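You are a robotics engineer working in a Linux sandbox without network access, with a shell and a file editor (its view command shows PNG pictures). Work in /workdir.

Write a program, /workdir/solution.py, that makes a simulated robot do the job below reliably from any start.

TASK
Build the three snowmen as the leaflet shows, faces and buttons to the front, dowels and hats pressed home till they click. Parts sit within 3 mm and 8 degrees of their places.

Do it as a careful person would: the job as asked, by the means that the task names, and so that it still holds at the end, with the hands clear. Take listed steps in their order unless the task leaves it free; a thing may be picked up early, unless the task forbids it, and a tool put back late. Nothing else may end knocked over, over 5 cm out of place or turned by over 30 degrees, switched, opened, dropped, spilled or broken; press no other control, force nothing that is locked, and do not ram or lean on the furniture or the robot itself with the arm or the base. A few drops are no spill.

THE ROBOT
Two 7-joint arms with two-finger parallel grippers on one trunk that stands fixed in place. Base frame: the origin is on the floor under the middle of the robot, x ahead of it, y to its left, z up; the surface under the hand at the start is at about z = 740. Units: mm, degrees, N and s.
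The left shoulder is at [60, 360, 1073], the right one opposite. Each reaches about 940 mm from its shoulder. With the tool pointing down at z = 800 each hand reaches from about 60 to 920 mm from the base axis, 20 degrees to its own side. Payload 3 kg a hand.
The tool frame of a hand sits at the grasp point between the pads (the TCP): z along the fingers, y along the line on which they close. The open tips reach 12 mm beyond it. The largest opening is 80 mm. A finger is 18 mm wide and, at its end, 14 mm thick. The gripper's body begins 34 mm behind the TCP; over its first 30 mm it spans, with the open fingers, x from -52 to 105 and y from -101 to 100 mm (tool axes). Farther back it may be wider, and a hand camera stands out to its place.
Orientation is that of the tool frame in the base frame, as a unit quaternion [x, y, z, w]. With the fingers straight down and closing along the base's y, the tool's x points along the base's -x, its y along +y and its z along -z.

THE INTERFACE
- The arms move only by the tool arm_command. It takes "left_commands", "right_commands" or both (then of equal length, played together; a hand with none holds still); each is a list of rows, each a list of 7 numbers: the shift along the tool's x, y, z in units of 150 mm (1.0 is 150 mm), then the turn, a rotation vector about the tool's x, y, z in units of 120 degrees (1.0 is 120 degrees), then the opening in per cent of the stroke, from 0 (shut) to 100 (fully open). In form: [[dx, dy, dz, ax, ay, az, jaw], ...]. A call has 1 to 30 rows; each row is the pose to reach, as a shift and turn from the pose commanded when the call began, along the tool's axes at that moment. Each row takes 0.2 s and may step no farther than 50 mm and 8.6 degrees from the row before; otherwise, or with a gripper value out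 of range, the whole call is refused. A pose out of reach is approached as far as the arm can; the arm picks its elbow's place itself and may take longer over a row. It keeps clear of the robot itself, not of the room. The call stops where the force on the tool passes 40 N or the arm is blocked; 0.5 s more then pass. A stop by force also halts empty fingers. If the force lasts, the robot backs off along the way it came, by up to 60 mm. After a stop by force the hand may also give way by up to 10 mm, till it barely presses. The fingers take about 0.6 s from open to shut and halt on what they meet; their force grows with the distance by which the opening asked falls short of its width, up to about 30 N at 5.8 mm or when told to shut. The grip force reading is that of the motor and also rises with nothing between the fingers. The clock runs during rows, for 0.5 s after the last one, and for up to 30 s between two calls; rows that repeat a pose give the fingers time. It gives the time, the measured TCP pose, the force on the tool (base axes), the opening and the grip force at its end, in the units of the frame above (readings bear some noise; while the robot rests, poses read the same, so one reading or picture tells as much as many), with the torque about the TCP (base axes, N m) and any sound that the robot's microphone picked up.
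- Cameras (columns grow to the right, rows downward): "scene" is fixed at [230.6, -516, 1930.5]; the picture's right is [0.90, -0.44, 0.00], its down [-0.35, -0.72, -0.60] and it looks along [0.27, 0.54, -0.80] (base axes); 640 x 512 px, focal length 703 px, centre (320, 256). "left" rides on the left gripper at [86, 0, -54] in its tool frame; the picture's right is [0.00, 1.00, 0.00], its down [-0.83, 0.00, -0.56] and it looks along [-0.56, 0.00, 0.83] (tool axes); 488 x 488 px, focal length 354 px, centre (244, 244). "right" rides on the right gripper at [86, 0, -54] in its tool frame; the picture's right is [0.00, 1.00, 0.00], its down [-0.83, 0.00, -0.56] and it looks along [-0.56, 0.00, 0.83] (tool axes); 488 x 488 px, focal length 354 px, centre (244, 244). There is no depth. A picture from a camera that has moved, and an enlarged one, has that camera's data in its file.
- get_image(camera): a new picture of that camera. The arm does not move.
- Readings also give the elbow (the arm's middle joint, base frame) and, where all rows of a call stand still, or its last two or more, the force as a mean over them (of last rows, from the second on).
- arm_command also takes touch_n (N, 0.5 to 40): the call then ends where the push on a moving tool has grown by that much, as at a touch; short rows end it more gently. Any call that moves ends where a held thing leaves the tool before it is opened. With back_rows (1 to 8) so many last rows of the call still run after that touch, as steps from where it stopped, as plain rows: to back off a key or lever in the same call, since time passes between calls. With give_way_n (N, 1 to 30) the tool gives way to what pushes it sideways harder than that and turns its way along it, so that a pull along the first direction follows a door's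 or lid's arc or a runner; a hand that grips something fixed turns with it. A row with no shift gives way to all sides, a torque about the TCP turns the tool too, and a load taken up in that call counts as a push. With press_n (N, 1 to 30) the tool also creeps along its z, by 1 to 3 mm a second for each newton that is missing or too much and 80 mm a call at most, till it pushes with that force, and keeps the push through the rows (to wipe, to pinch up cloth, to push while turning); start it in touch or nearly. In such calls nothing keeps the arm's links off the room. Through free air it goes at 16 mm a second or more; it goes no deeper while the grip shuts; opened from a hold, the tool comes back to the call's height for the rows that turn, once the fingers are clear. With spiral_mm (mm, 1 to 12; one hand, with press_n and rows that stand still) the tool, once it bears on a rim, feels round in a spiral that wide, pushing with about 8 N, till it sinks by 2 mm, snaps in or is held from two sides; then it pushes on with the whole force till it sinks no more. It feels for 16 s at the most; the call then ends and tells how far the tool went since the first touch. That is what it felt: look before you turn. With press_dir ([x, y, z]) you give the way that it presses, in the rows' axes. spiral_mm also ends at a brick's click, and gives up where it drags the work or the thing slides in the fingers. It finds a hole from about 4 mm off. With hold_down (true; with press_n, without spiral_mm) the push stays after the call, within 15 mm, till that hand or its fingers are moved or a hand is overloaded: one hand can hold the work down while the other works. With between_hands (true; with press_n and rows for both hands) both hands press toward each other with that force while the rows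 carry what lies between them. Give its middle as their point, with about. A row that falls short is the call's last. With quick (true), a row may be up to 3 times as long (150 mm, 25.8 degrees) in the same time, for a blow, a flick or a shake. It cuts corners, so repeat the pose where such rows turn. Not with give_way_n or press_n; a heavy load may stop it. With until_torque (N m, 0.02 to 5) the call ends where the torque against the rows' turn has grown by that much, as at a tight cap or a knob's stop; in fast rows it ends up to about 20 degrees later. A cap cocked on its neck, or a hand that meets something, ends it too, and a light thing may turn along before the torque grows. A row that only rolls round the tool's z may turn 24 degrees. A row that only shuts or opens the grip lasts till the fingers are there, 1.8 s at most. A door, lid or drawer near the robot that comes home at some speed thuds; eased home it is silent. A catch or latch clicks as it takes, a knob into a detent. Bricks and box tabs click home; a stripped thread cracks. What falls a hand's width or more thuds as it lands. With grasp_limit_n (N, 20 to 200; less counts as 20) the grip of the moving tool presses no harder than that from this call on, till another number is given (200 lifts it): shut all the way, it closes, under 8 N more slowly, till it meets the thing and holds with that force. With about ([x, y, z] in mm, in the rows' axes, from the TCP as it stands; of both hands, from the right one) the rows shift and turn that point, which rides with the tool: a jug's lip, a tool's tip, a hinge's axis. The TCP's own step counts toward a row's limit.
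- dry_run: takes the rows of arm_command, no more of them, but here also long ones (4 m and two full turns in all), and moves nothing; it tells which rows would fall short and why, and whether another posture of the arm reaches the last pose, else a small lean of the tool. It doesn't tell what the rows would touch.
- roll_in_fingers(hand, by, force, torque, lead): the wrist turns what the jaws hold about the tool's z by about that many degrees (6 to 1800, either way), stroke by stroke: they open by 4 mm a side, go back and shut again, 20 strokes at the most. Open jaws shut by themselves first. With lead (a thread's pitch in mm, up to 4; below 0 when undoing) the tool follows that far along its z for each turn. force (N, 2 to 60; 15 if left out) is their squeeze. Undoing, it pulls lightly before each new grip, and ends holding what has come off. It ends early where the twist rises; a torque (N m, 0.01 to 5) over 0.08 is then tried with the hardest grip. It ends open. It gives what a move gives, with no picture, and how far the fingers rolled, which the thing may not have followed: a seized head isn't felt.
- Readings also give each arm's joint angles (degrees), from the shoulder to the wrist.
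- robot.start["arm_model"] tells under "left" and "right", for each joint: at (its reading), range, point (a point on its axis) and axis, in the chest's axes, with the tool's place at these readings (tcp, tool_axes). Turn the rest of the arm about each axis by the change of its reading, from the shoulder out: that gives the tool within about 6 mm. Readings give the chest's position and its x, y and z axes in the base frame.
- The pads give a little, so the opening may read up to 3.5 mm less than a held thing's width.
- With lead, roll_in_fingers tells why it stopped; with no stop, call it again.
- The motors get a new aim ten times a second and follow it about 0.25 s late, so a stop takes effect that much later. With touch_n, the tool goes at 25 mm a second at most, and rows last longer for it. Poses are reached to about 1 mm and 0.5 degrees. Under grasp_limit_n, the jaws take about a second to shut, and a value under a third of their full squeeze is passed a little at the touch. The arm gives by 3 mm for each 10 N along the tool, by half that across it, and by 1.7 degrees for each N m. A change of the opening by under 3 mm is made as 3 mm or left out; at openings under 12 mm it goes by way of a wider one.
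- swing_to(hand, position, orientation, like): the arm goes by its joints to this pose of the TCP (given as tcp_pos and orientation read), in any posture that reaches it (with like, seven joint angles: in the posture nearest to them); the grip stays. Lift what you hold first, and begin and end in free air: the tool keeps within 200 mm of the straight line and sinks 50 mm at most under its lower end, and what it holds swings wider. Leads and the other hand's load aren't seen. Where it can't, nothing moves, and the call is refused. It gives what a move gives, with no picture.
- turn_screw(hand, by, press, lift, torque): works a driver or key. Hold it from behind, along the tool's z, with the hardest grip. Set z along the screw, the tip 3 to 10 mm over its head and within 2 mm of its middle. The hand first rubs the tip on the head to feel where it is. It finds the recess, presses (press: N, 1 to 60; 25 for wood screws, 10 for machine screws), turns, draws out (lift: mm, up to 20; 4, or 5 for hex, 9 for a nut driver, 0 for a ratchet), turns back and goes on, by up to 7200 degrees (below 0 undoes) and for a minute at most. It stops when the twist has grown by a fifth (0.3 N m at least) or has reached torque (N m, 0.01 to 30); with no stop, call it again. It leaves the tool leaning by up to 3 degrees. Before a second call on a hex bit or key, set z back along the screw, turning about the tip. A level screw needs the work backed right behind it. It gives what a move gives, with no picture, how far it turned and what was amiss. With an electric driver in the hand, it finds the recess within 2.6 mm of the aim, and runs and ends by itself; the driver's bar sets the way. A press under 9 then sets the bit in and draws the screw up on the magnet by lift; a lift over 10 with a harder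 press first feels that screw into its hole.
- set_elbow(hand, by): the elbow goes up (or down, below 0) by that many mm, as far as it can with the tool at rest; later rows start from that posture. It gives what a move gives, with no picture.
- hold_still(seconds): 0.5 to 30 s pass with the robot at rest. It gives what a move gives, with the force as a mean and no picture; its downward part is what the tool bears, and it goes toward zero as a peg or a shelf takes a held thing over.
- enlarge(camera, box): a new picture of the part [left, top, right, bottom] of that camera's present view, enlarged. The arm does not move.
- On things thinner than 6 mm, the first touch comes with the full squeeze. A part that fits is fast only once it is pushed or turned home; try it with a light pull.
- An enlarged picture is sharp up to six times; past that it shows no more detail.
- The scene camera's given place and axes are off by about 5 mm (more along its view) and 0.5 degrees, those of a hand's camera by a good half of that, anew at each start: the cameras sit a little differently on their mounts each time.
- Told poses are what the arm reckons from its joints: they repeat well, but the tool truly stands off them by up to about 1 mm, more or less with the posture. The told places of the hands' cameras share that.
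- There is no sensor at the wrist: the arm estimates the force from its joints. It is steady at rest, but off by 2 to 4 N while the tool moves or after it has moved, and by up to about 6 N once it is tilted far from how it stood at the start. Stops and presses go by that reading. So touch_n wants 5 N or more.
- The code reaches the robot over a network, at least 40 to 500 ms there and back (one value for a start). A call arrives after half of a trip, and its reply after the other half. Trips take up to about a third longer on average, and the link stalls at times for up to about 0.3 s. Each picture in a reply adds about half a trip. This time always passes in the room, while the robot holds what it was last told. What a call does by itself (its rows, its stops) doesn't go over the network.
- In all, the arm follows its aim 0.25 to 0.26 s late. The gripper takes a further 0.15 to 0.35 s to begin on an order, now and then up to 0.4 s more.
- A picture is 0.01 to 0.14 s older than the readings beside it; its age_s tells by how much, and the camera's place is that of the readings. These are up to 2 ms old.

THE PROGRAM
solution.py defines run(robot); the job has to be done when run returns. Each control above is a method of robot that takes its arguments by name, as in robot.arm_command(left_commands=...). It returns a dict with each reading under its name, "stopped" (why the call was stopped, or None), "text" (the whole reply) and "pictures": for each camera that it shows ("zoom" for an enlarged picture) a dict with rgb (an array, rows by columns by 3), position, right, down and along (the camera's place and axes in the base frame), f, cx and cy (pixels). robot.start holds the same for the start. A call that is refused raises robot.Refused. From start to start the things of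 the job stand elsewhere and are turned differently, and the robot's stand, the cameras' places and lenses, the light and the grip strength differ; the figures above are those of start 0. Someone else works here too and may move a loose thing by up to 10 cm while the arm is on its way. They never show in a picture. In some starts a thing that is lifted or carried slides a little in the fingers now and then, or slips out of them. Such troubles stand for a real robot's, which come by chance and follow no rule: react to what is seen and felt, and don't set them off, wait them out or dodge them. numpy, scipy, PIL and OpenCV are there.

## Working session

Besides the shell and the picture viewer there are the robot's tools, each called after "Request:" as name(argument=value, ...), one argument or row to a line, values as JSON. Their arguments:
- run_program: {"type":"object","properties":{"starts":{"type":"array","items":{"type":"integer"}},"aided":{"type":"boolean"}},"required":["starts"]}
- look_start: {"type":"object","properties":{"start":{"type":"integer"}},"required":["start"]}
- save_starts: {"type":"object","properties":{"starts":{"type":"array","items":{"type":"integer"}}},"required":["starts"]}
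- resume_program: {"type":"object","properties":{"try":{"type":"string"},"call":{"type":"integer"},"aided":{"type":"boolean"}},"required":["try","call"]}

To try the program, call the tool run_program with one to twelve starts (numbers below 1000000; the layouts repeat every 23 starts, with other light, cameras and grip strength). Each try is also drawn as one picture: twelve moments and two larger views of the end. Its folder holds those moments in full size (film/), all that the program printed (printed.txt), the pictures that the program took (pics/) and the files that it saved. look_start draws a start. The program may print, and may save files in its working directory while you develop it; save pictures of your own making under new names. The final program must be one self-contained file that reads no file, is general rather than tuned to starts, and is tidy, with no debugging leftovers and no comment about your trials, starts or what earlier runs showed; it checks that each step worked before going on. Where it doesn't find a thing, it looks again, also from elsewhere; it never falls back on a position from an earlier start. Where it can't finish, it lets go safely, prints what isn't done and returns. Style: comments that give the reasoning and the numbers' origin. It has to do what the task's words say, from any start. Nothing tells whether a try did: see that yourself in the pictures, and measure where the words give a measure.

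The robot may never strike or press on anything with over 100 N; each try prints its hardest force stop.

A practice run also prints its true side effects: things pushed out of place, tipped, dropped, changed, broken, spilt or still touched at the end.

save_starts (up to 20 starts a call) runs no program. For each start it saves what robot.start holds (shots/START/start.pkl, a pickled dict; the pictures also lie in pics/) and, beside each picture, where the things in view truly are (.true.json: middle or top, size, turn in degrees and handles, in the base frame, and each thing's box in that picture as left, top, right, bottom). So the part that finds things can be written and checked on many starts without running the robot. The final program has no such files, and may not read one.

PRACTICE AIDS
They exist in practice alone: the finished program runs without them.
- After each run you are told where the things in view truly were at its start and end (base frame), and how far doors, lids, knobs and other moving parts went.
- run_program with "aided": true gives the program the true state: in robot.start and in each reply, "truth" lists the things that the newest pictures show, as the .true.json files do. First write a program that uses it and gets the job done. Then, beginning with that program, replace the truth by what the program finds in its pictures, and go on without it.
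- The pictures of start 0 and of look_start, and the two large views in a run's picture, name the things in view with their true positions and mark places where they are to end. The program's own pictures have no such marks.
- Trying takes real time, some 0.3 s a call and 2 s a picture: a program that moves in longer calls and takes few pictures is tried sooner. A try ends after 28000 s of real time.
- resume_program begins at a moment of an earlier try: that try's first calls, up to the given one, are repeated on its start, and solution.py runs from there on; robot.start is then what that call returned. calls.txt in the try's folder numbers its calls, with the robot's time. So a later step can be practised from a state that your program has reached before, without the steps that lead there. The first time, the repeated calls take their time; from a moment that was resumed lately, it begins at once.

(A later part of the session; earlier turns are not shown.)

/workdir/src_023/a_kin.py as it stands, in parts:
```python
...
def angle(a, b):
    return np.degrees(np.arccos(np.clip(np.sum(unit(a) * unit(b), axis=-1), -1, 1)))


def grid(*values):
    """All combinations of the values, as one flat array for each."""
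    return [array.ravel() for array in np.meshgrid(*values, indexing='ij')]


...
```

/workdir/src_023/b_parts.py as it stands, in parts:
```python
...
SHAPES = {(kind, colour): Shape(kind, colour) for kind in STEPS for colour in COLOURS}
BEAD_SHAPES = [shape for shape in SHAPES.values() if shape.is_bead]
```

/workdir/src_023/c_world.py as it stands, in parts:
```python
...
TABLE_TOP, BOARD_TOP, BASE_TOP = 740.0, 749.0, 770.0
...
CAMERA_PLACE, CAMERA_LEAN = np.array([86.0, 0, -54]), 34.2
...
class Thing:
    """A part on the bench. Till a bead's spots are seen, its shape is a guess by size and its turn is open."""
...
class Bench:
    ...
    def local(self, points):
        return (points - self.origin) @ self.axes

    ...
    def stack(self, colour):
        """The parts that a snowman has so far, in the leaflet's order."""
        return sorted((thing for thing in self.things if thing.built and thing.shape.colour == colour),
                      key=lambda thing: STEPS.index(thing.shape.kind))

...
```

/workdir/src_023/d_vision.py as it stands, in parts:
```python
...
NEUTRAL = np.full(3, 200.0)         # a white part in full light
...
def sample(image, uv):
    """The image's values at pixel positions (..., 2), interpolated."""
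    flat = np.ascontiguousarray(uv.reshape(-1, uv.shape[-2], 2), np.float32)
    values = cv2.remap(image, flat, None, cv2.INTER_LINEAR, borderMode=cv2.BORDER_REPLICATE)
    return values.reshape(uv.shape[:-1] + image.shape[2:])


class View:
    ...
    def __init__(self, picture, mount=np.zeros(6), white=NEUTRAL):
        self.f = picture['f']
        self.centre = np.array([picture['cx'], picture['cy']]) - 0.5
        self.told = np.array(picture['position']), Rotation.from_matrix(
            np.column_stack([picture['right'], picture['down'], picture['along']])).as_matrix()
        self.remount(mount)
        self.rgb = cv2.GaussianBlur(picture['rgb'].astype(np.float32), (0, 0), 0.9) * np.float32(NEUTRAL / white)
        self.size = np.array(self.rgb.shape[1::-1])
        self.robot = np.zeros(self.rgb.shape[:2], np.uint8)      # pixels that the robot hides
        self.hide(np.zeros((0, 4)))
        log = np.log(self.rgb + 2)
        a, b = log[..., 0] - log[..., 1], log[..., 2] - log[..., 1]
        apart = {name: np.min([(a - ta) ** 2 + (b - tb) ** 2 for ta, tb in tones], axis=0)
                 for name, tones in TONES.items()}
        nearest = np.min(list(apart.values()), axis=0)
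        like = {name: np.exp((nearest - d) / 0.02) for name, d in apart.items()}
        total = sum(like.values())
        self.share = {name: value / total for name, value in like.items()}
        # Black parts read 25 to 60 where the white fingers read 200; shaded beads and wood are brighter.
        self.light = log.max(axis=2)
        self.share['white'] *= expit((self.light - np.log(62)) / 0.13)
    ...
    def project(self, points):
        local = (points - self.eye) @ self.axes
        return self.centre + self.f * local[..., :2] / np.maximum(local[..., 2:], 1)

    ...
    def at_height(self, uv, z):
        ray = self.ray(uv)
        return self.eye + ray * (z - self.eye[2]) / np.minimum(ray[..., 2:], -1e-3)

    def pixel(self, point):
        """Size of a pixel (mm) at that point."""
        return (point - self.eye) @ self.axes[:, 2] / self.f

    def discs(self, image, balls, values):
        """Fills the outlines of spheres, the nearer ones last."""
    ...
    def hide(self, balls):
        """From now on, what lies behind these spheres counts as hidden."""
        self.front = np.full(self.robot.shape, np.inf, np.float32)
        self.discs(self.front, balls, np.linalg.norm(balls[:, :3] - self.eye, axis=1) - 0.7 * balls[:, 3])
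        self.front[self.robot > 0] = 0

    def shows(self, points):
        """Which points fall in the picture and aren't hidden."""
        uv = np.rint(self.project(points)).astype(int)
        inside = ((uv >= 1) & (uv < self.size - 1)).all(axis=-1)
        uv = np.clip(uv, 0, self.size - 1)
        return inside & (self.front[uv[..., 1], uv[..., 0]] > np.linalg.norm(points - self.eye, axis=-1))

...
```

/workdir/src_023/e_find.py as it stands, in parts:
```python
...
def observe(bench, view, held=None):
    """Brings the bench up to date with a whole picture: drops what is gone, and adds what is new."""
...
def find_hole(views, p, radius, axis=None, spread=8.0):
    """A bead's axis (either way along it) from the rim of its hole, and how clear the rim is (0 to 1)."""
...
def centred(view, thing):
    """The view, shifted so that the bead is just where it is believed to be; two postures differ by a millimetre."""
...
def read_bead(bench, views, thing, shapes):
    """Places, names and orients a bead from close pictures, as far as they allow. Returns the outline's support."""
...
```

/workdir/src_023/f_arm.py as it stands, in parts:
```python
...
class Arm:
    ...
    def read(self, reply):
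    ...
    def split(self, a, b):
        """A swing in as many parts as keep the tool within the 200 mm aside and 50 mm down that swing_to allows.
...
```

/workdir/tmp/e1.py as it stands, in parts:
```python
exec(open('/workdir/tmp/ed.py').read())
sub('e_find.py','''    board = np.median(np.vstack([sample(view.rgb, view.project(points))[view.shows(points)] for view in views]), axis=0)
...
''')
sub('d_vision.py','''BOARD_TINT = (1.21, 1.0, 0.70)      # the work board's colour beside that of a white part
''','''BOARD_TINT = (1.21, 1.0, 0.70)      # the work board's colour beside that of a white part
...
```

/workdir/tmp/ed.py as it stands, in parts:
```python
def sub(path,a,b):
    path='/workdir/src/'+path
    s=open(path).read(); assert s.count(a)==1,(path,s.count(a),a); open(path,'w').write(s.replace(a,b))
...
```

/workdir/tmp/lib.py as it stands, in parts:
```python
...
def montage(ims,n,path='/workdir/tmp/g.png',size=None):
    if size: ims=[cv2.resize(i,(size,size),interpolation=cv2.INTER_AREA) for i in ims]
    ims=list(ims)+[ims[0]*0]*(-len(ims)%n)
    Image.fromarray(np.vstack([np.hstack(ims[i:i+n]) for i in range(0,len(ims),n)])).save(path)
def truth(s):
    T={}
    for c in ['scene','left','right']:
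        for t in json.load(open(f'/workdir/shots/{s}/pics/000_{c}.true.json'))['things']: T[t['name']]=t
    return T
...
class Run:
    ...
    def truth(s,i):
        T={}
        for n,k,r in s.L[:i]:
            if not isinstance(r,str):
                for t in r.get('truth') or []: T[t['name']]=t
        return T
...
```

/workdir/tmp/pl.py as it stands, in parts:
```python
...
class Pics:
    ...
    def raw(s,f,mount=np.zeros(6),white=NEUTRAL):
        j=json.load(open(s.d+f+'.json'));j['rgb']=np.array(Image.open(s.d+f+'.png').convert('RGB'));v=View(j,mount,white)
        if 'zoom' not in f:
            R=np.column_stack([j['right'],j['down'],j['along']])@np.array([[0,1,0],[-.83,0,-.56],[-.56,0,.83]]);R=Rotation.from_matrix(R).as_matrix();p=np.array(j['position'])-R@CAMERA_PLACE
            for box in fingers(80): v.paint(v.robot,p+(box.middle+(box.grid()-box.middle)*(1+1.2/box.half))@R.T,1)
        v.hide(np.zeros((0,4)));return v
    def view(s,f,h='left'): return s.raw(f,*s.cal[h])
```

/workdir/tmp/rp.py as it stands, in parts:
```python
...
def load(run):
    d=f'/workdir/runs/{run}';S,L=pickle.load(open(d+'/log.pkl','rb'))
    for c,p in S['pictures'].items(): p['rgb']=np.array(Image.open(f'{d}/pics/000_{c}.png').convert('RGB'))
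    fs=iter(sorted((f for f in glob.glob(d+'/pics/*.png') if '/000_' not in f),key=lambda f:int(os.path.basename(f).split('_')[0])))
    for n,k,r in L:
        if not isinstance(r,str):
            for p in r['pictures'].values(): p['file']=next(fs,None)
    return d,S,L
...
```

View /workdir/tmp/g.png

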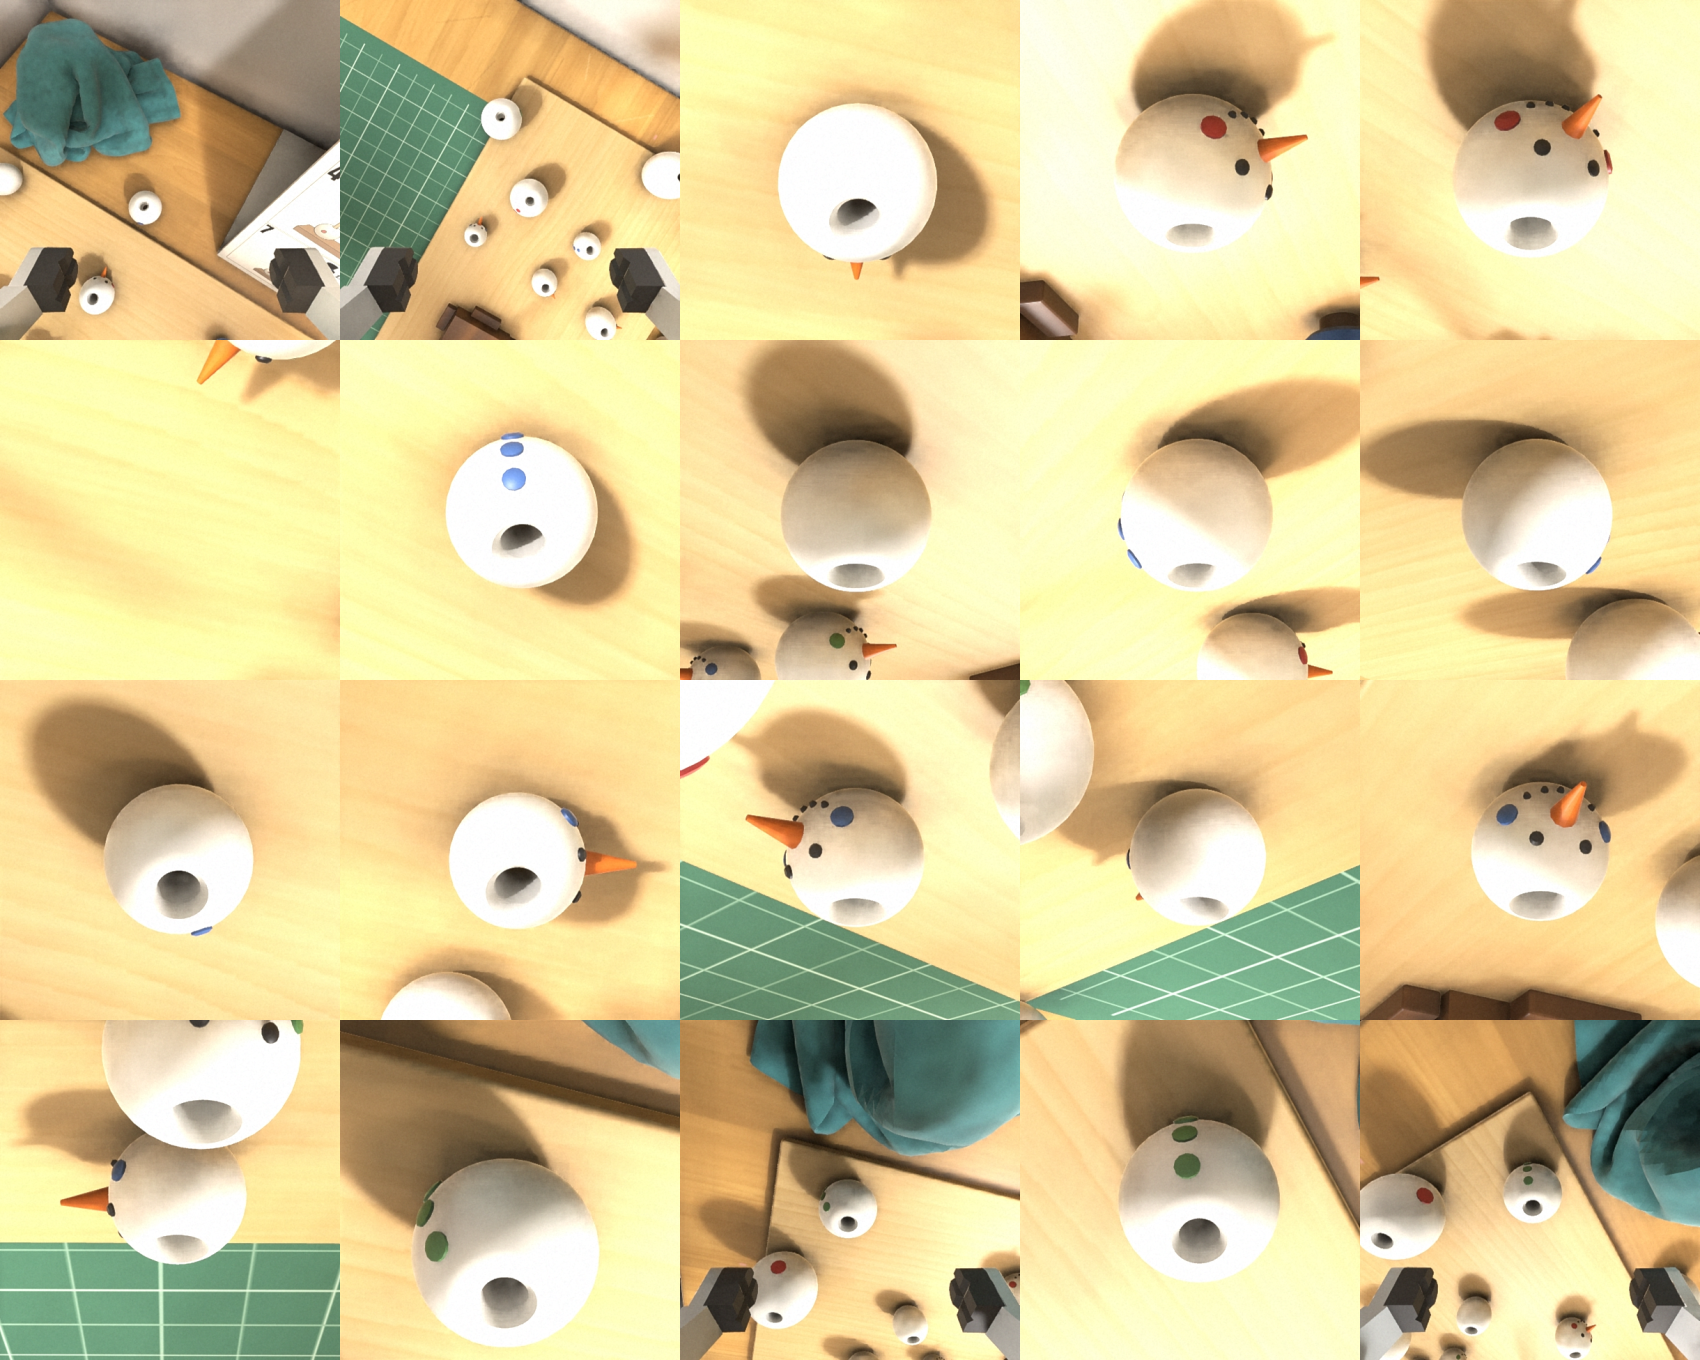

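```bash
cd /workdir && cat > tmp/t96.py <<'E'
exec(open('/workdir/tmp/pl.py').read())
P=Pics('032_start1039')
print({h:(np.round(m,2),np.round(w)) for h,(m,w) in P.cal.items()})
z=[f for f in P.fs if 'zoom' in f][:4];b=P.bench
for f in z:
    v=P.raw(f)
    x, y = grid((-95, -80, -65, 65, 80, 95), np.arange(-150, 150, 6))
    points = b.origin + np.column_stack([x, y, BOARD_TOP + 0 * x]) @ b.axes.T
    s=sample(v.rgb, v.project(points))[v.shows(points)]
    m=np.median(s,0);print(f,len(s),np.round(m),np.round(m/m[1],3),np.round(np.percentile(s[:,0],[1,5,25,75,95])),(s[:,0]<245).sum())
ims=[np.array(Image.open(P.d+f+'.png').convert('RGB')) for f in z]
for f in '164_left 174_zoom 178_zoom 188_zoom 194_zoom 226_zoom 229_zoom 230_left'.split():
    v=P.view(f,'left')
    ims+=[np.clip(v.rgb,0,255).astype(np.uint8),(255*np.stack([v.share['wood']*.5+v.share['white'],v.share['white']+v.share['green']*.6,v.share['white']+v.share['blue']],-1).clip(0,1)).astype(np.uint8)]
montage(ims,4,size=340)
E
python3 tmp/t96.py
```

```text
{'left': (array([-1.42, -1.21,  3.01,  0.04, -0.07, -0.02]), array([252., 239., 217.])), 'right': (array([ 0.79,  0.7 , -0.42,  0.02,  0.44,  0.11]), array([218., 215., 207.]))}
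009_zoom 300 [254. 207. 135.] [1.23 1.   0.65] [224. 228. 249. 254. 255.] 59
012_zoom 252 [245. 192. 124.] [1.27 1.   0.64] [211. 214. 234. 254. 255.] 125
015_zoom 251 [242. 189. 118.] [1.28 1.   0.62] [178. 188. 221. 248. 254.] 158
019_zoom 264 [253. 204. 135.] [1.24 1.   0.66] [176. 236. 248. 254. 255.] 50
```

View /workdir/tmp/g.png

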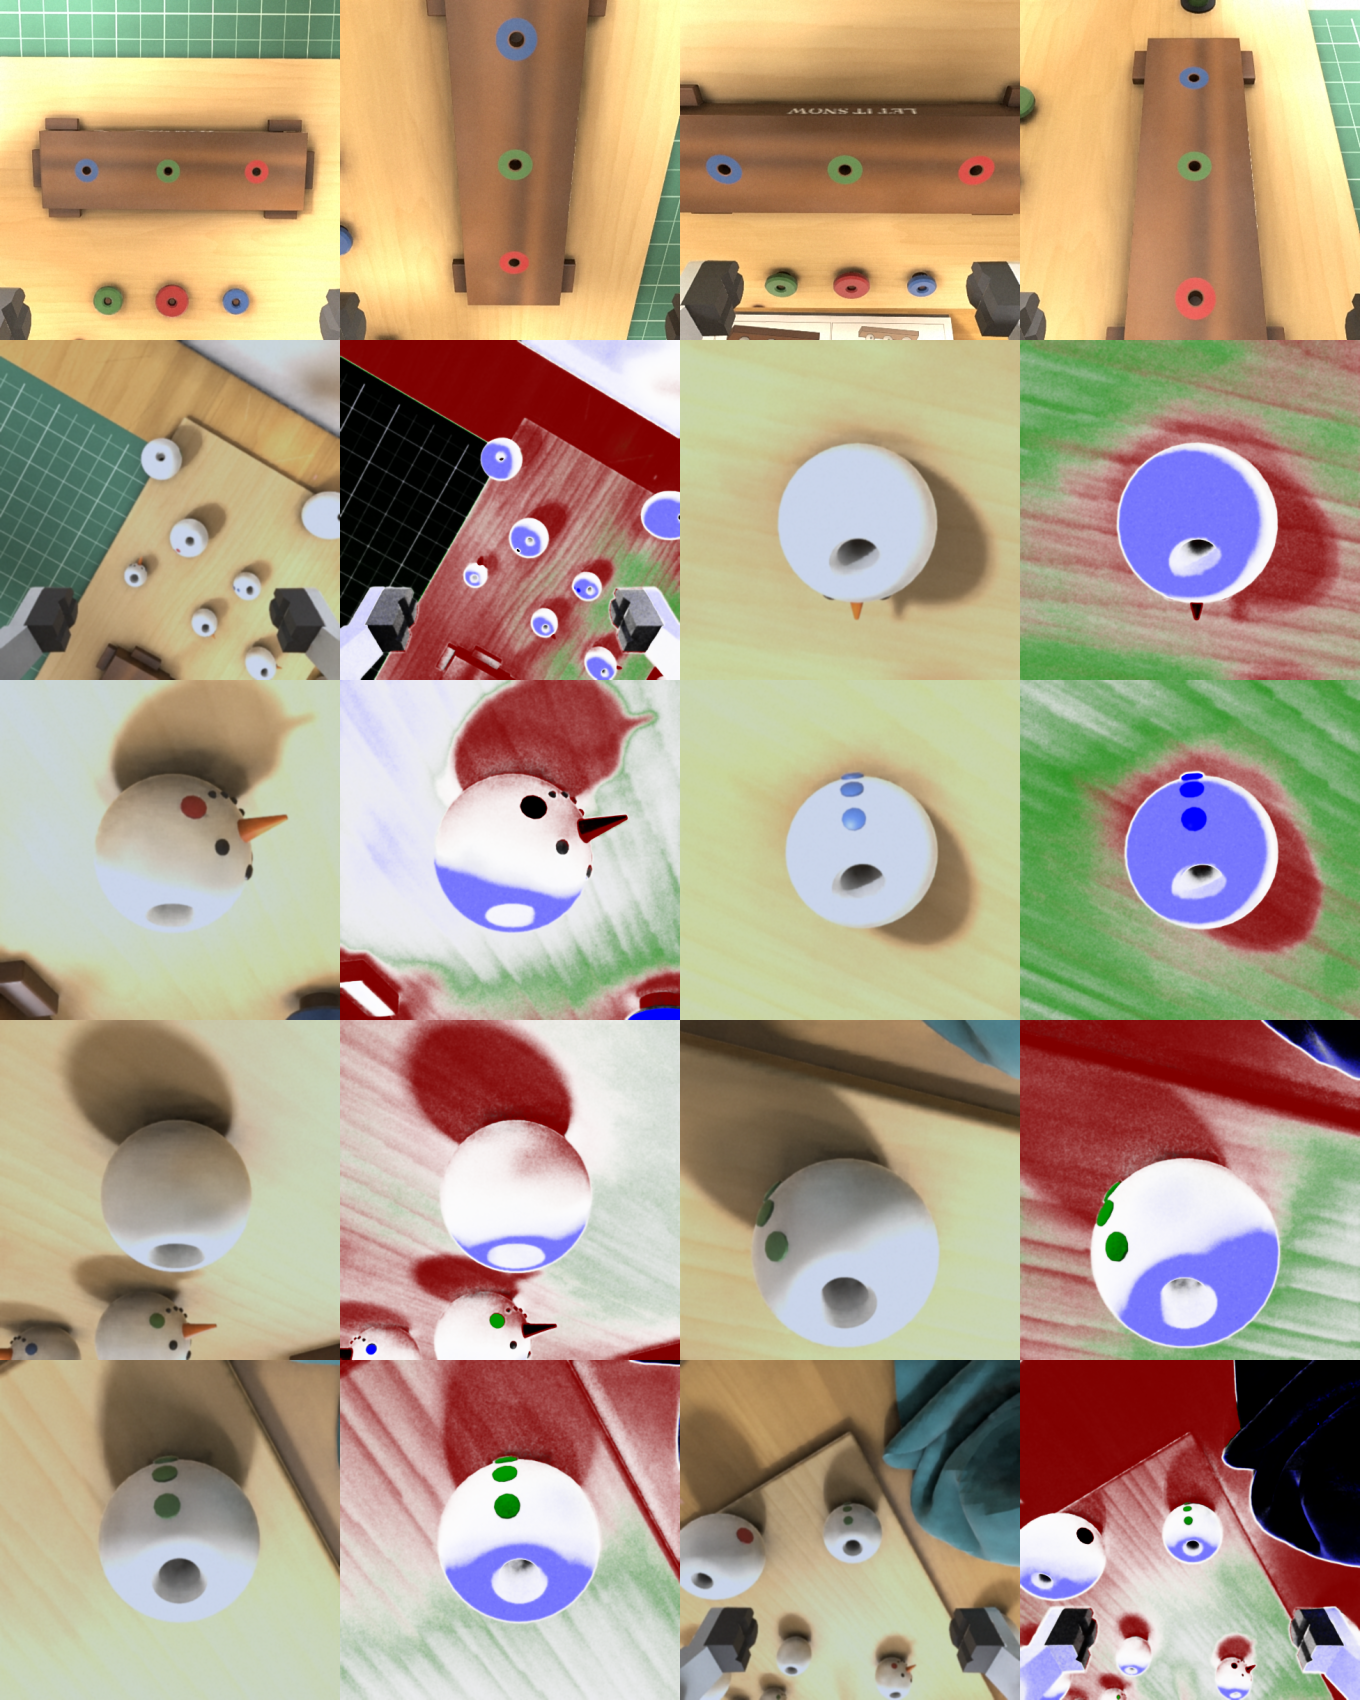

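```bash
cd /workdir && cat > tmp/t97.py <<'E'
exec(open('/workdir/tmp/pl.py').read())
for run,s,last in (('032_start1039',1039,232),('032_start1019',1019,200)):
    P=Pics(run);T=truth(s);print(run,P.cal['left'][1])
    beads=[(np.array(t['middle'] if 'middle' in t else t['top'],float),SHAPES[n.split()[-1],n.split()[0]]) for n,t in T.items() if n.split()[-1] in('ball','belly','head')]
    H={'bead':[],'board':[]}
    for f in P.fs:
        k=int(f.split('_')[0])
        if not(('zoom' in f and 110<k<last) or ('left' in f and 20<k<last)): continue
        v=P.view(f,'left');raw=cv2.GaussianBlur(np.array(Image.open(P.d+f+'.png').convert('RGB')).astype(np.float32),(0,0),.9)
        inner=np.zeros_like(v.robot);outer=np.zeros_like(v.robot)
        for p,sh in beads:
            v.discs(inner,np.array([[*p,sh.radius-6]]),[1]);v.discs(outer,np.array([[*p,sh.radius+12]]),[1])
        uv=np.stack(np.meshgrid(np.arange(v.size[0]),np.arange(v.size[1])),-1);g=P.bench.local(v.at_height(uv,BOARD_TOP))
        on=(np.abs(g[...,0]-45)<150)&(g[...,1]>150)&(g[...,1]<430)&(outer==0)&(v.robot==0)
        H['bead'].append(raw[(inner>0)&(v.robot==0)][::7]);H['board'].append(raw[on][::23])
    for k in H:
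        a=np.vstack(H[k]);c=a[a[:,0]>250];print(k,len(a),'R clipped',round(len(c)/len(a),2))
        for lo,hi in (200,215),(215,230),(230,240),(240,248),(248,252),(252,256):
            m=c[(c[:,1]>=lo)&(c[:,1]<hi)]
            if len(m)>20: print('   G',lo,hi,round(len(m)/len(a),3),'B',np.percentile(m[:,2],[2,10,25,50,75,90,98]).round())
E
python3 tmp/t97.py; python3 -c "
import json;print(json.load(open('/workdir/shots/1039/pics/000_left.true.json'))['things'][0])"
```

```text
032_start1039 [251.85 238.61 216.62]
{'name': 'red buttoned ball', 'centre': [744.0, 545.0, 774.0], 'size': [55.0, 55.0, 49.0], 'yaw': 101.0, 'tilt': 0, 'foot_top_z': [749.0, 798.0], 'box': [336, 292, 382, 337]}Traceback (most recent call last):
  File "/workdir/tmp/t97.py", line 4, in <module>
    beads=[(np.array(t['middle'] if 'middle' in t else t['top'],float),SHAPES[n.split()[-1],n.split()[0]]) for n,t in T.items() if n.split()[-1] in('ball','belly','head')]
                                                       ~^^^^^^^
KeyError: 'top'
```

```bash
cd /workdir && sed -i "s/t\['middle'\] if 'middle' in t else t\['top'\]/t['centre']/" tmp/t97.py && python3 tmp/t97.py
```

```text
032_start1039 [251.85 238.61 216.62]
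bead 46925 R clipped 0.48
   G 215 230 0.008 B [153. 173. 185. 191. 195. 198. 201.]
   G 230 240 0.031 B [154. 159. 196. 204. 210. 216. 221.]
   G 240 248 0.043 B [161. 165. 188. 216. 224. 228. 233.]
   G 248 252 0.045 B [165. 166. 168. 193. 232. 244. 252.]
   G 252 256 0.356 B [174. 234. 252. 254. 254. 255. 255.]
board 89086 R clipped 0.84
   G 200 215 0.079 B [132. 136. 139. 142. 145. 147. 151.]
   G 215 230 0.242 B [143. 146. 149. 152. 156. 159. 164.]
   G 230 240 0.138 B [153. 156. 158. 161. 165. 169. 181.]
   G 240 248 0.095 B [159. 162. 165. 168. 172. 179. 211.]
   G 248 252 0.048 B [165. 167. 169. 172. 178. 190. 226.]
   G 252 256 0.239 B [170. 174. 179. 191. 204. 227. 254.]
032_start1019 [251.4  257.03 248.71]
bead 36550 R clipped 0.51
   G 200 215 0.004 B [143. 144. 144. 146. 147. 148. 149.]
   G 215 230 0.013 B [146. 148. 149. 151. 153. 155. 157.]
   G 230 240 0.002 B [205. 207. 210. 212. 216. 217. 221.]
   G 240 248 0.017 B [215. 220. 224. 227. 230. 232. 236.]
   G 248 252 0.031 B [226. 230. 233. 236. 250. 252. 253.]
   G 252 256 0.448 B [237. 245. 253. 254. 254. 255. 255.]
board 35019 R clipped 0.53
   G 200 215 0.02 B [139. 142. 144. 146. 149. 150. 152.]
   G 215 230 0.186 B [145. 148. 151. 154. 157. 161. 165.]
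   G 230 240 0.112 B [155. 158. 160. 163. 167. 170. 177.]
   G 240 248 0.122 B [163. 166. 168. 171. 176. 183. 188.]
   G 248 252 0.046 B [169. 171. 173. 176. 180. 188. 192.]
   G 252 256 0.045 B [174. 177. 179. 183. 189. 254. 255.]
```

```bash
cd /workdir && cat > tmp/t98.py <<'E'
exec(open('/workdir/tmp/pl.py').read())
for run,s,last in (('032_start1039',1039,260),('032_start1019',1019,200),('032_start1117',1117,200),('032_start1034',1034,200)):
    P=Pics(run);T=truth(s);b=P.bench
    beads=[(np.array(t['centre'],float),SHAPES[n.split()[-1],n.split()[0]]) for n,t in T.items() if n.split()[-1] in('ball','belly','head')]
    b.things=[]
    for f in [f for f in P.fs if 'left' in f and not f.startswith('00')][:4]:
        observe(b,P.view(f,'left'))
    found=[t for t in b.things if t.shape.is_bead]
    print(run,'found',len(found),[(round(float(min(np.linalg.norm(t.p-p) for p,_ in beads))),round(float(t.shape.radius-min(beads,key=lambda x:np.linalg.norm(t.p-x[0]))[1].radius),1)) for t in found])
    b.things=[];rows=[]
    first=next(int(f.split('_')[0]) for f in P.fs if 'right' in f and not f.startswith('00'))
    for f in P.fs:
        k=int(f.split('_')[0])
        if not('zoom' in f and first+50<k<last): continue
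        v=P.view(f,'left');c=v.size/2
        p,sh=min(beads,key=lambda x:np.linalg.norm(v.project(x[0])-c))
        if np.linalg.norm(v.project(p)-c)*v.pixel(p)>12: continue
        v.hide(np.array([[*q,o.radius] for q,o in beads if o is not sh]))
        t=Thing(sh,p,np.eye(3));sup=read_bead(b,[v],t,BEAD_SHAPES)
        ax,clear=find_hole([centred(v,t)],t.p,t.shape.radius)
        rows.append((sup,clear));print('  ',f,sh.name,'support %.2f clear %.2f tilt %.0f'%(sup,clear,min(angle(ax,Z),angle(-ax,Z))),t.shape.name,t.oriented)
    print('  mean',np.mean(rows,0))
E
python3 tmp/t98.py > tmp/old98.txt; cat > tmp/e2.py <<'E'
exec(open('/workdir/tmp/ed.py').read())
sub('d_vision.py','''        self.rgb = cv2.GaussianBlur(picture['rgb'].astype(np.float32), (0, 0), 0.9) * np.float32(NEUTRAL / white)
''','''        raw = cv2.GaussianBlur(picture['rgb'].astype(np.float32), (0, 0), 0.9)
        self.rgb = raw * np.float32(NEUTRAL / white)
''')
sub('d_vision.py','''        apart = {name: np.min([(a - ta)''','''        # Beads and wood may clip at 255, first in red and then in green, which falsifies their tones.
        # They are put back on the line from white to wood, and the blue tells where on it.
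        b = np.where(raw[..., 1] > 248, np.where((b > -0.08) | (raw[..., 2] > 240), -0.06, -0.36), b).astype(a.dtype)
        a = np.where(raw[..., :2].max(axis=2) > 248, np.maximum(a, 0.02 - b / 2), a)
        apart = {name: np.min([(a - ta)''')
E
python3 tmp/e2.py; python3 tmp/t98.py > tmp/new98.txt; paste tmp/old98.txt tmp/new98.txt | cut -c1-260
```

```text
032_start1039 found 3 [(4, 1.0), (5, 0.0), (6, 0.5)]	032_start1039 found 9 [(1, 0.0), (1, 0.0), (1, 1.0), (5, 1.0), (6, 0.5), (5, 0.0), (1, 0.0), (1, 0.5), (1, 0.0)]
   174_zoom red head support 0.88 clear 0.29 tilt 2 green belly False	   174_zoom red head support 0.97 clear 0.43 tilt 1 red head False
   178_zoom red head support 0.41 clear 0.37 tilt 6 red head False	   178_zoom red head support 0.45 clear 0.60 tilt 1 red head False
   182_zoom red head support 0.39 clear 0.38 tilt 6 red head False	   182_zoom red head support 0.70 clear 0.75 tilt 3 red head True
   185_zoom green head support 0.06 clear 0.00 tilt 12 blue belly False	   185_zoom green head support 0.07 clear 0.00 tilt 11 blue head False
   188_zoom blue belly support 0.91 clear 0.25 tilt 3 blue belly False	   188_zoom blue belly support 0.98 clear 0.38 tilt 2 blue belly True
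   194_zoom blue belly support 0.49 clear 0.58 tilt 3 blue belly False	   194_zoom blue belly support 0.68 clear 0.70 tilt 2 blue belly False
   197_zoom blue belly support 0.68 clear 0.35 tilt 3 blue belly False	   197_zoom blue belly support 0.91 clear 0.45 tilt 2 blue belly False
   201_zoom blue belly support 0.79 clear 0.41 tilt 3 blue belly False	   201_zoom blue belly support 0.89 clear 0.46 tilt 1 blue belly False
   204_zoom blue belly support 0.71 clear 0.37 tilt 4 blue belly False	   204_zoom blue belly support 0.85 clear 0.72 tilt 3 blue belly False
   207_zoom blue head support 0.87 clear 0.24 tilt 26 blue head False	   207_zoom blue head support 0.94 clear 0.43 tilt 2 blue head False
   213_zoom blue head support 0.56 clear 0.39 tilt 3 blue head True	   213_zoom blue head support 0.72 clear 0.47 tilt 2 blue head True
   216_zoom blue head support 0.84 clear 0.26 tilt 88 blue head False	   216_zoom blue head support 0.92 clear 0.26 tilt 88 blue head False
   221_zoom blue head support 0.71 clear 0.44 tilt 3 blue head True	   221_zoom blue head support 0.83 clear 0.55 tilt 2 blue head True
   224_zoom blue head support 0.73 clear 0.18 tilt 83 blue head False	   224_zoom blue head support 0.76 clear 0.49 tilt 1 blue head False
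   229_zoom green belly support 0.49 clear 0.47 tilt 3 green belly True	   229_zoom green belly support 0.74 clear 0.82 tilt 2 green belly True
  mean [0.63 0.33]	  mean [0.76 0.5 ]
032_start1019 found 9 [(1, 0.0), (1, 0.0), (2, 0.5), (6, 0.0), (2, 0.0), (7, 1.0), (2, 0.0), (7, 0.5), (2, 1.0)]	032_start1019 found 9 [(1, 0.0), (1, 0.0), (2, 0.5), (6, 0.0), (2, 0.0), (7, 1.0), (2, 0.0), (7, 0.5), (2, 1.0)]
   123_zoom red ball support 0.85 clear 0.81 tilt 1 red ball False	   123_zoom red ball support 0.85 clear 0.82 tilt 1 red ball False
   128_zoom red ball support 0.80 clear 0.89 tilt 2 red ball False	   128_zoom red ball support 0.80 clear 0.89 tilt 2 red ball False
   135_zoom red ball support 0.88 clear 0.91 tilt 1 red ball False	   135_zoom red ball support 0.93 clear 0.95 tilt 1 red ball False
   137_zoom red ball support 0.96 clear 0.62 tilt 1 red ball False	   137_zoom red ball support 0.97 clear 0.65 tilt 1 red ball False
   139_zoom red ball support 0.89 clear 0.48 tilt 1 red ball False	   139_zoom red ball support 0.89 clear 0.50 tilt 0 red ball False
   187_zoom green ball support 0.71 clear 0.98 tilt 1 green ball True	   187_zoom green ball support 0.71 clear 0.98 tilt 1 green ball True
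  mean [0.85 0.78]	  mean [0.86 0.8 ]
032_start1117 found 9 [(4, 1.0), (2, 0.0), (2, 0.0), (2, 0.5), (5, 1.0), (2, 0.0), (6, 0.0), (7, 0.5), (3, 0.0)]	032_start1117 found 9 [(4, 1.0), (2, 0.0), (2, 0.0), (2, 0.5), (5, 1.0), (2, 0.0), (6, 0.0), (7, 0.5), (3, 0.0)]
   116_zoom red ball support 0.72 clear 0.62 tilt 2 red ball True	   116_zoom red ball support 0.72 clear 0.62 tilt 2 red ball True
   148_zoom red belly support 0.97 clear 0.91 tilt 2 red belly True	   148_zoom red belly support 0.97 clear 0.93 tilt 2 red belly True
   150_zoom green ball support 1.00 clear 0.91 tilt 2 green ball True	   150_zoom green ball support 1.00 clear 0.91 tilt 2 green ball True
   171_zoom green ball support 0.98 clear 0.79 tilt 3 green ball True	   171_zoom green ball support 0.98 clear 0.79 tilt 3 green ball True
  mean [0.92 0.81]	  mean [0.92 0.81]
032_start1034 found 9 [(2, 0.0), (2, 1.0), (1, 0.0), (5, 0.5), (7, 0.0), (1, 0.0), (6, 0.0), (1, 0.0), (2, 0.5)]	032_start1034 found 9 [(2, 0.0), (2, 1.0), (1, 0.0), (5, 0.5), (7, 0.0), (1, 0.0), (6, 0.0), (1, 0.0), (2, 0.5)]
   119_zoom red ball support 0.76 clear 0.69 tilt 1 red ball False	   119_zoom red ball support 0.76 clear 0.69 tilt 1 red ball False
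   122_zoom red ball support 0.60 clear 0.63 tilt 1 red ball False	   122_zoom red ball support 0.60 clear 0.63 tilt 1 red ball False
   124_zoom red ball support 0.67 clear 0.96 tilt 0 red ball False	   124_zoom red ball support 0.67 clear 0.96 tilt 0 red ball False
   127_zoom red ball support 0.71 clear 0.56 tilt 1 red ball False	   127_zoom red ball support 0.71 clear 0.56 tilt 1 red ball False
   129_zoom red ball support 0.75 clear 0.70 tilt 0 red ball False	   129_zoom red ball support 0.75 clear 0.70 tilt 0 red ball False
   184_zoom green ball support 0.89 clear 0.86 tilt 2 green ball True	   184_zoom green ball support 0.89 clear 0.86 tilt 2 green ball True
  mean [0.73 0.73]	  mean [0.73 0.73]
```

```bash
cd /workdir && grep -n -v "swing_to$\|arm_command$\|get_image$\|enlarge$" runs/032_start1057/calls.txt | head -40; ls runs/032_start1057/film | head -30; head -c 600 runs/032_start1057/calls.txt; cd runs/032_start1057/pics; ls | grep png | sort -n | awk -F_ '$1>=250 && $1<=520' | tr '\n' ' '
```

```text
142:142 202.1 s hold_still
246:246 364.2 s hold_still
00_0s.png
01_47s.png
02_94s.png
03_134s.png
04_209s.png
05_321s.png
06_494s.png
07_644s.png
08_800s.png
09_937s.png
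10_1155s.png
11_1403s.png
1 1.7 s swing_to
2 4.5 s swing_to
3 4.6 s enlarge
4 6.1 s swing_to
5 7.5 s swing_to
6 7.6 s enlarge
7 9.2 s swing_to
8 10.9 s swing_to
9 11.0 s enlarge
10 12.7 s swing_to
11 14.2 s swing_to
12 14.3 s enlarge
13 16.3 s swing_to
14 17.9 s swing_to
15 18.0 s get_image
16 19.5 s swing_to
17 19.6 s get_image
18 21.7 s swing_to
19 21.8 s get_image
20 23.7 s swing_to
21 23.8 s get_image
22 26.7 s swing_to
23 28.9 s swing_to
24 30.3 s swing_to
25 31.6 s swing_to
26 33.0 s swing_to
27 33.1 s enlarge
28 35.3 s swing_to
29 36.7 s swing_to
30 36.8 s enlarge
31 39.8 s swing_to
32 39.9 s enlarge
33 41.8 s s252_left.png 262_left.png 272_zoom.png 275_zoom.png 279_left.png 291_zoom.png 296_zoom.png 300_left.png 304_zoom.png 308_zoom.png 316_zoom.png 318_zoom.png 320_zoom.png 322_left.png 329_left.png 336_zoom.png 341_left.png 351_left.png 363_zoom.png 367_zoom.png 371_left.png 381_left.png 392_zoom.png 394_zoom.png 397_left.png 406_left.png 416_zoom.png 421_zoom.png 427_left.png 438_left.png 451_zoom.png 454_zoom.png 458_zoom.png 465_left.png 478_zoom.png 488_left.png 500_zoom.png 508_left.png 520_zoom.png 
```

View /workdir/runs/032_start1057/film.png

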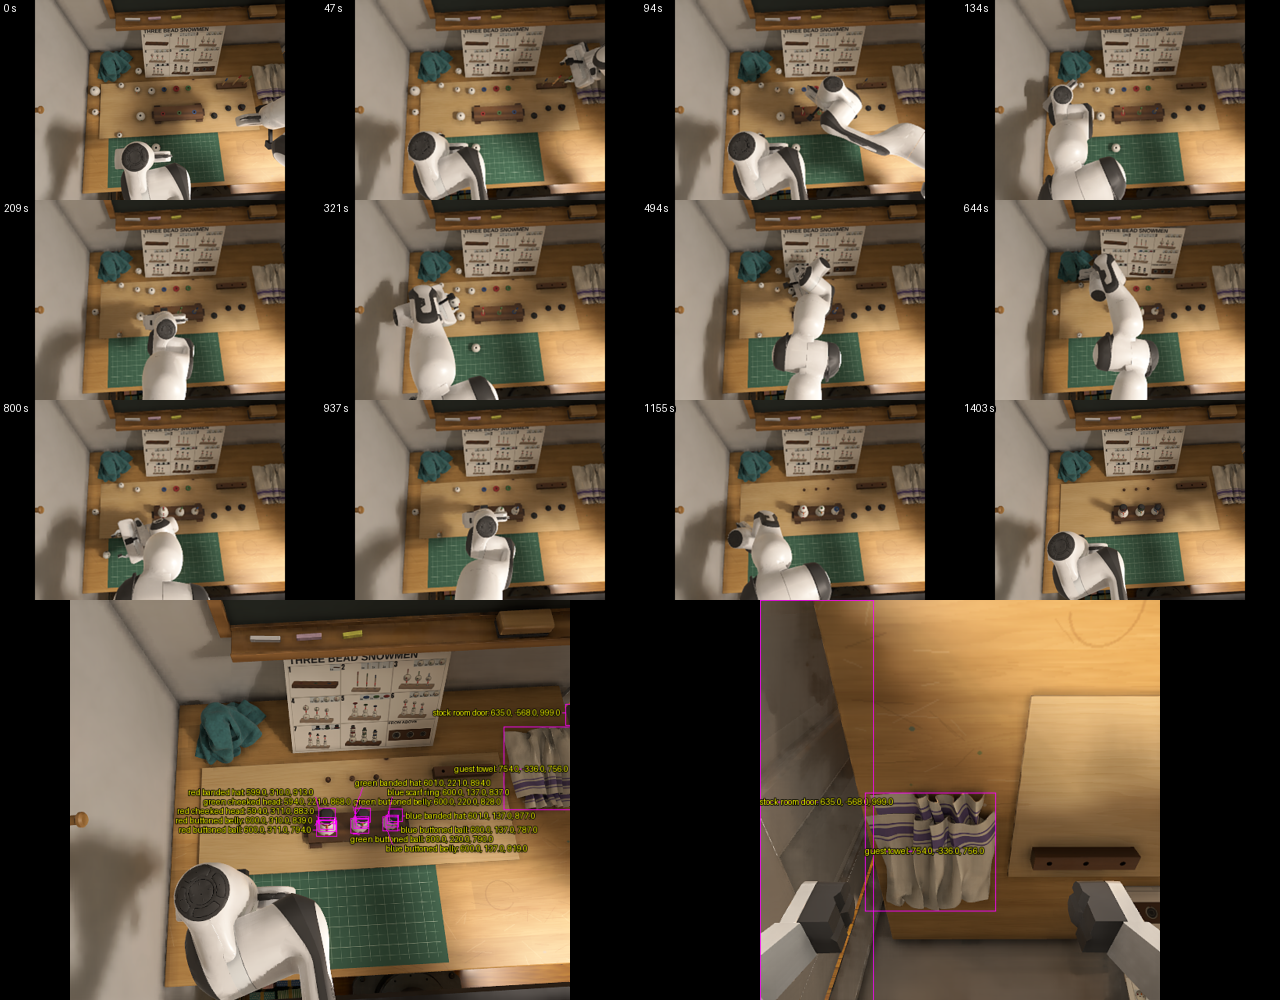

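```bash
cd /workdir && sed -n 375,530p runs/032_start1057/calls.txt | awk '{printf "%s:%s:%s ", $1,$2,substr($4,1,3)}'; cat > tmp/t99.py <<'E'
exec(open('/workdir/tmp/pl.py').read())
P=Pics('032_start1057');b=P.bench
fs=[f for f in P.fs if 416<=int(f.split('_')[0])<=580];ims=[]
for f in fs:
    j=json.load(open(P.d+f+'.json'))
    R=np.column_stack([j['right'],j['down'],j['along']])@np.array([[0,1,0],[-.83,0,-.56],[-.56,0,.83]]);R=Rotation.from_matrix(R).as_matrix();p=np.array(j['position'])-R@CAMERA_PLACE
    print(f,np.round(b.local(p)),'x',R[:,0].round(2),'y',R[:,1].round(2),'z',R[:,2].round(2),j.get('t'))
    ims.append(np.array(Image.open(P.d+f+'.png').convert('RGB')))
montage(ims[:20],5,size=340)
E
python3 tmp/t99.py
```

```text
375:569.9:swi 376:571.2:swi 377:572.5:swi 378:573.8:swi 379:573.9:get 380:575.3:arm 381:578.1:arm 382:579.8:arm 383:580.8:arm 384:583.0:swi 385:585.1:swi 386:587.5:swi 387:589.0:swi 388:590.6:swi 389:590.7:get 390:591.8:arm 391:595.2:arm 392:599.2:arm 393:600.3:arm 394:601.5:arm 395:603.5:arm 396:605.3:swi 397:607.0:swi 398:608.7:swi 399:610.4:swi 400:611.8:swi 401:611.9:enl 402:613.5:swi 403:614.9:swi 404:615.0:enl 405:616.5:swi 406:618.1:swi 407:619.7:swi 408:619.9:enl 409:634.2:swi 410:635.7:swi 411:637.2:swi 412:638.7:swi 413:640.4:swi 414:642.0:swi 415:642.1:get 416:643.7:arm 417:644.9:arm 418:646.0:arm 419:646.8:arm 420:648.2:arm 421:650.5:swi 422:651.8:swi 423:653.0:swi 424:654.3:swi 425:655.6:swi 426:656.9:swi 427:657.0:enl 428:669.8:swi 429:671.1:swi 430:672.5:swi 431:673.8:swi 432:675.8:swi 433:677.3:swi 434:678.6:swi 435:692.1:swi 436:692.2:get 437:694.0:arm 438:695.1:arm 439:696.1:arm 440:696.9:arm 441:698.5:arm 442:700.8:swi 443:702.9:swi 444:704.2:swi 445:705.6:swi 446:706.9:swi 447:708.2:swi 448:708.2:enl 449:721.5:swi 450:722.7:swi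 451:723.9:swi 452:725.1:swi 453:726.6:swi 454:728.1:swi 455:728.2:get 456:729.8:arm 457:731.0:arm 458:732.1:arm 459:732.9:arm 460:734.5:arm 461:737.0:swi 462:739.1:swi 463:740.5:swi 464:741.9:swi 465:743.3:swi 466:744.3:swi 467:744.4:enl 468:757.4:swi 469:759.6:swi 470:761.7:swi 471:761.8:get 472:763.3:arm 473:766.1:arm 474:767.8:arm 475:768.8:arm 476:771.8:swi 477:774.1:swi 478:776.2:swi 479:776.3:get 480:777.5:arm 481:780.6:arm 482:781.8:arm 483:783.6:arm 484:786.0:swi 485:787.4:swi 486:787.5:enl 487:790.0:swi 488:791.8:swi 489:794.4:swi 490:794.5:enl 491:798.0:swi 492:799.9:swi 493:801.0:swi 494:801.1:enl 495:805.3:swi 496:807.1:swi 497:808.4:swi 498:809.6:swi 499:811.1:swi 500:813.1:swi 501:813.2:get 502:814.8:arm 503:817.6:arm 504:819.3:arm 505:820.5:arm 506:822.9:swi 507:824.2:swi 508:826.3:swi 509:827.4:swi 510:828.6:swi 511:828.7:get 512:829.9:arm 513:833.0:arm 514:834.0:arm 515:835.6:arm 516:837.6:swi 517:837.7:enl 518:841.1:swi 519:842.6:swi 520:842.6:get 521:844.2:arm 522:847.0:arm 523:848.7:arm 524:849.7:arm 525:851.9:swi 526:853.7:swi 527:853.8:get 528:854.9:arm 529:860.1:arm 530:863.7:arm 416_zoom [-232.   -5.  853.] x [0.22 0.38 0.9 ] y [ 0.87 -0.5   0.  ] z [ 0.44  0.78 -0.44] None
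421_zoom [-156.  169.  863.] x [ 0.24  0.87 -0.44] y [ 0.96 -0.26 -0.  ] z [-0.12 -0.42 -0.9 ] None
427_left [-178.   78.  824.] x [ 0.03 -0.83 -0.56] y [-0.97 -0.17  0.19] z [-0.25  0.54 -0.8 ] None
438_left [-61.  90. 948.] x [ 0.56 -0.02  0.83] y [-0.26 -0.95  0.16] z [ 0.78 -0.3  -0.54] None
451_zoom [-42.  87. 917.] x [-0.93  0.   -0.36] y [0. 1. 0.] z [ 0.36 -0.   -0.93] None
454_zoom [-41.  -3. 870.] x [-0.93 -0.   -0.36] y [ 0.  1. -0.] z [ 0.36 -0.   -0.93] None
458_zoom [203. 236. 875.] x [-0.94  0.25 -0.24] y [ 0.26  0.97 -0.  ] z [ 0.24 -0.06 -0.97] None
465_left [263. 218. 825.] x [0.59 0.05 0.81] y [ 0.08 -1.    0.01] z [ 0.81  0.06 -0.59] None
478_zoom [230. 228. 829.] x [-0.87  0.24 -0.44] y [0.26 0.97 0.  ] z [ 0.42 -0.11 -0.9 ] None
488_left [264. 217. 827.] x [0.67 0.05 0.74] y [ 0.06 -1.    0.01] z [ 0.74  0.04 -0.67] None
500_zoom [229. 228. 829.] x [-0.87  0.24 -0.44] y [0.26 0.97 0.  ] z [ 0.42 -0.11 -0.9 ] None
508_left [267. 214. 832.] x [0.58 0.06 0.81] y [ 0.08 -1.    0.02] z [ 0.81  0.05 -0.59] None
520_zoom [229. 230. 830.] x [-0.87  0.23 -0.44] y [0.26 0.97 0.  ] z [ 0.43 -0.11 -0.9 ] None
525_left [267. 220. 821.] x [-0.48  0.82 -0.3 ] y [0.8  0.56 0.24] z [ 0.37 -0.13 -0.92] None
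533_left [-147.  387.  822.] x [-0.64  0.15  0.75] y [0.25 0.97 0.02] z [-0.72  0.2  -0.66] None
540_zoom [-202.  400.  842.] x [-0.5  -0.86  0.07] y [-0.87  0.5   0.  ] z [-0.04 -0.06 -1.  ] None
544_zoom [-81. 396. 815.] x [-0.14  0.    0.99] y [ 0.  1. -0.] z [-0.99  0.   -0.14] None
549_zoom [-204.  275.  815.] x [0.   0.14 0.99] y [ 1. -0. -0.] z [ 0.    0.99 -0.14] None
556_left [-205.  396.  821.] x [-0.91  0.08 -0.41] y [ 0.09  1.   -0.  ] z [ 0.41 -0.04 -0.91] None
566_left [-146.  395.  819.] x [-0.68  0.07  0.73] y [ 0.05  1.   -0.05] z [-0.73  0.01 -0.68] None
572_zoom [-133.  331.  850.] x [-0.31  0.31  0.9 ] y [ 0.71  0.71 -0.  ] z [-0.64  0.63 -0.44] None
576_left [-203.  402.  822.] x [-0.94 -0.34 -0.01] y [-0.34  0.93 -0.12] z [ 0.05 -0.11 -0.99] None
```

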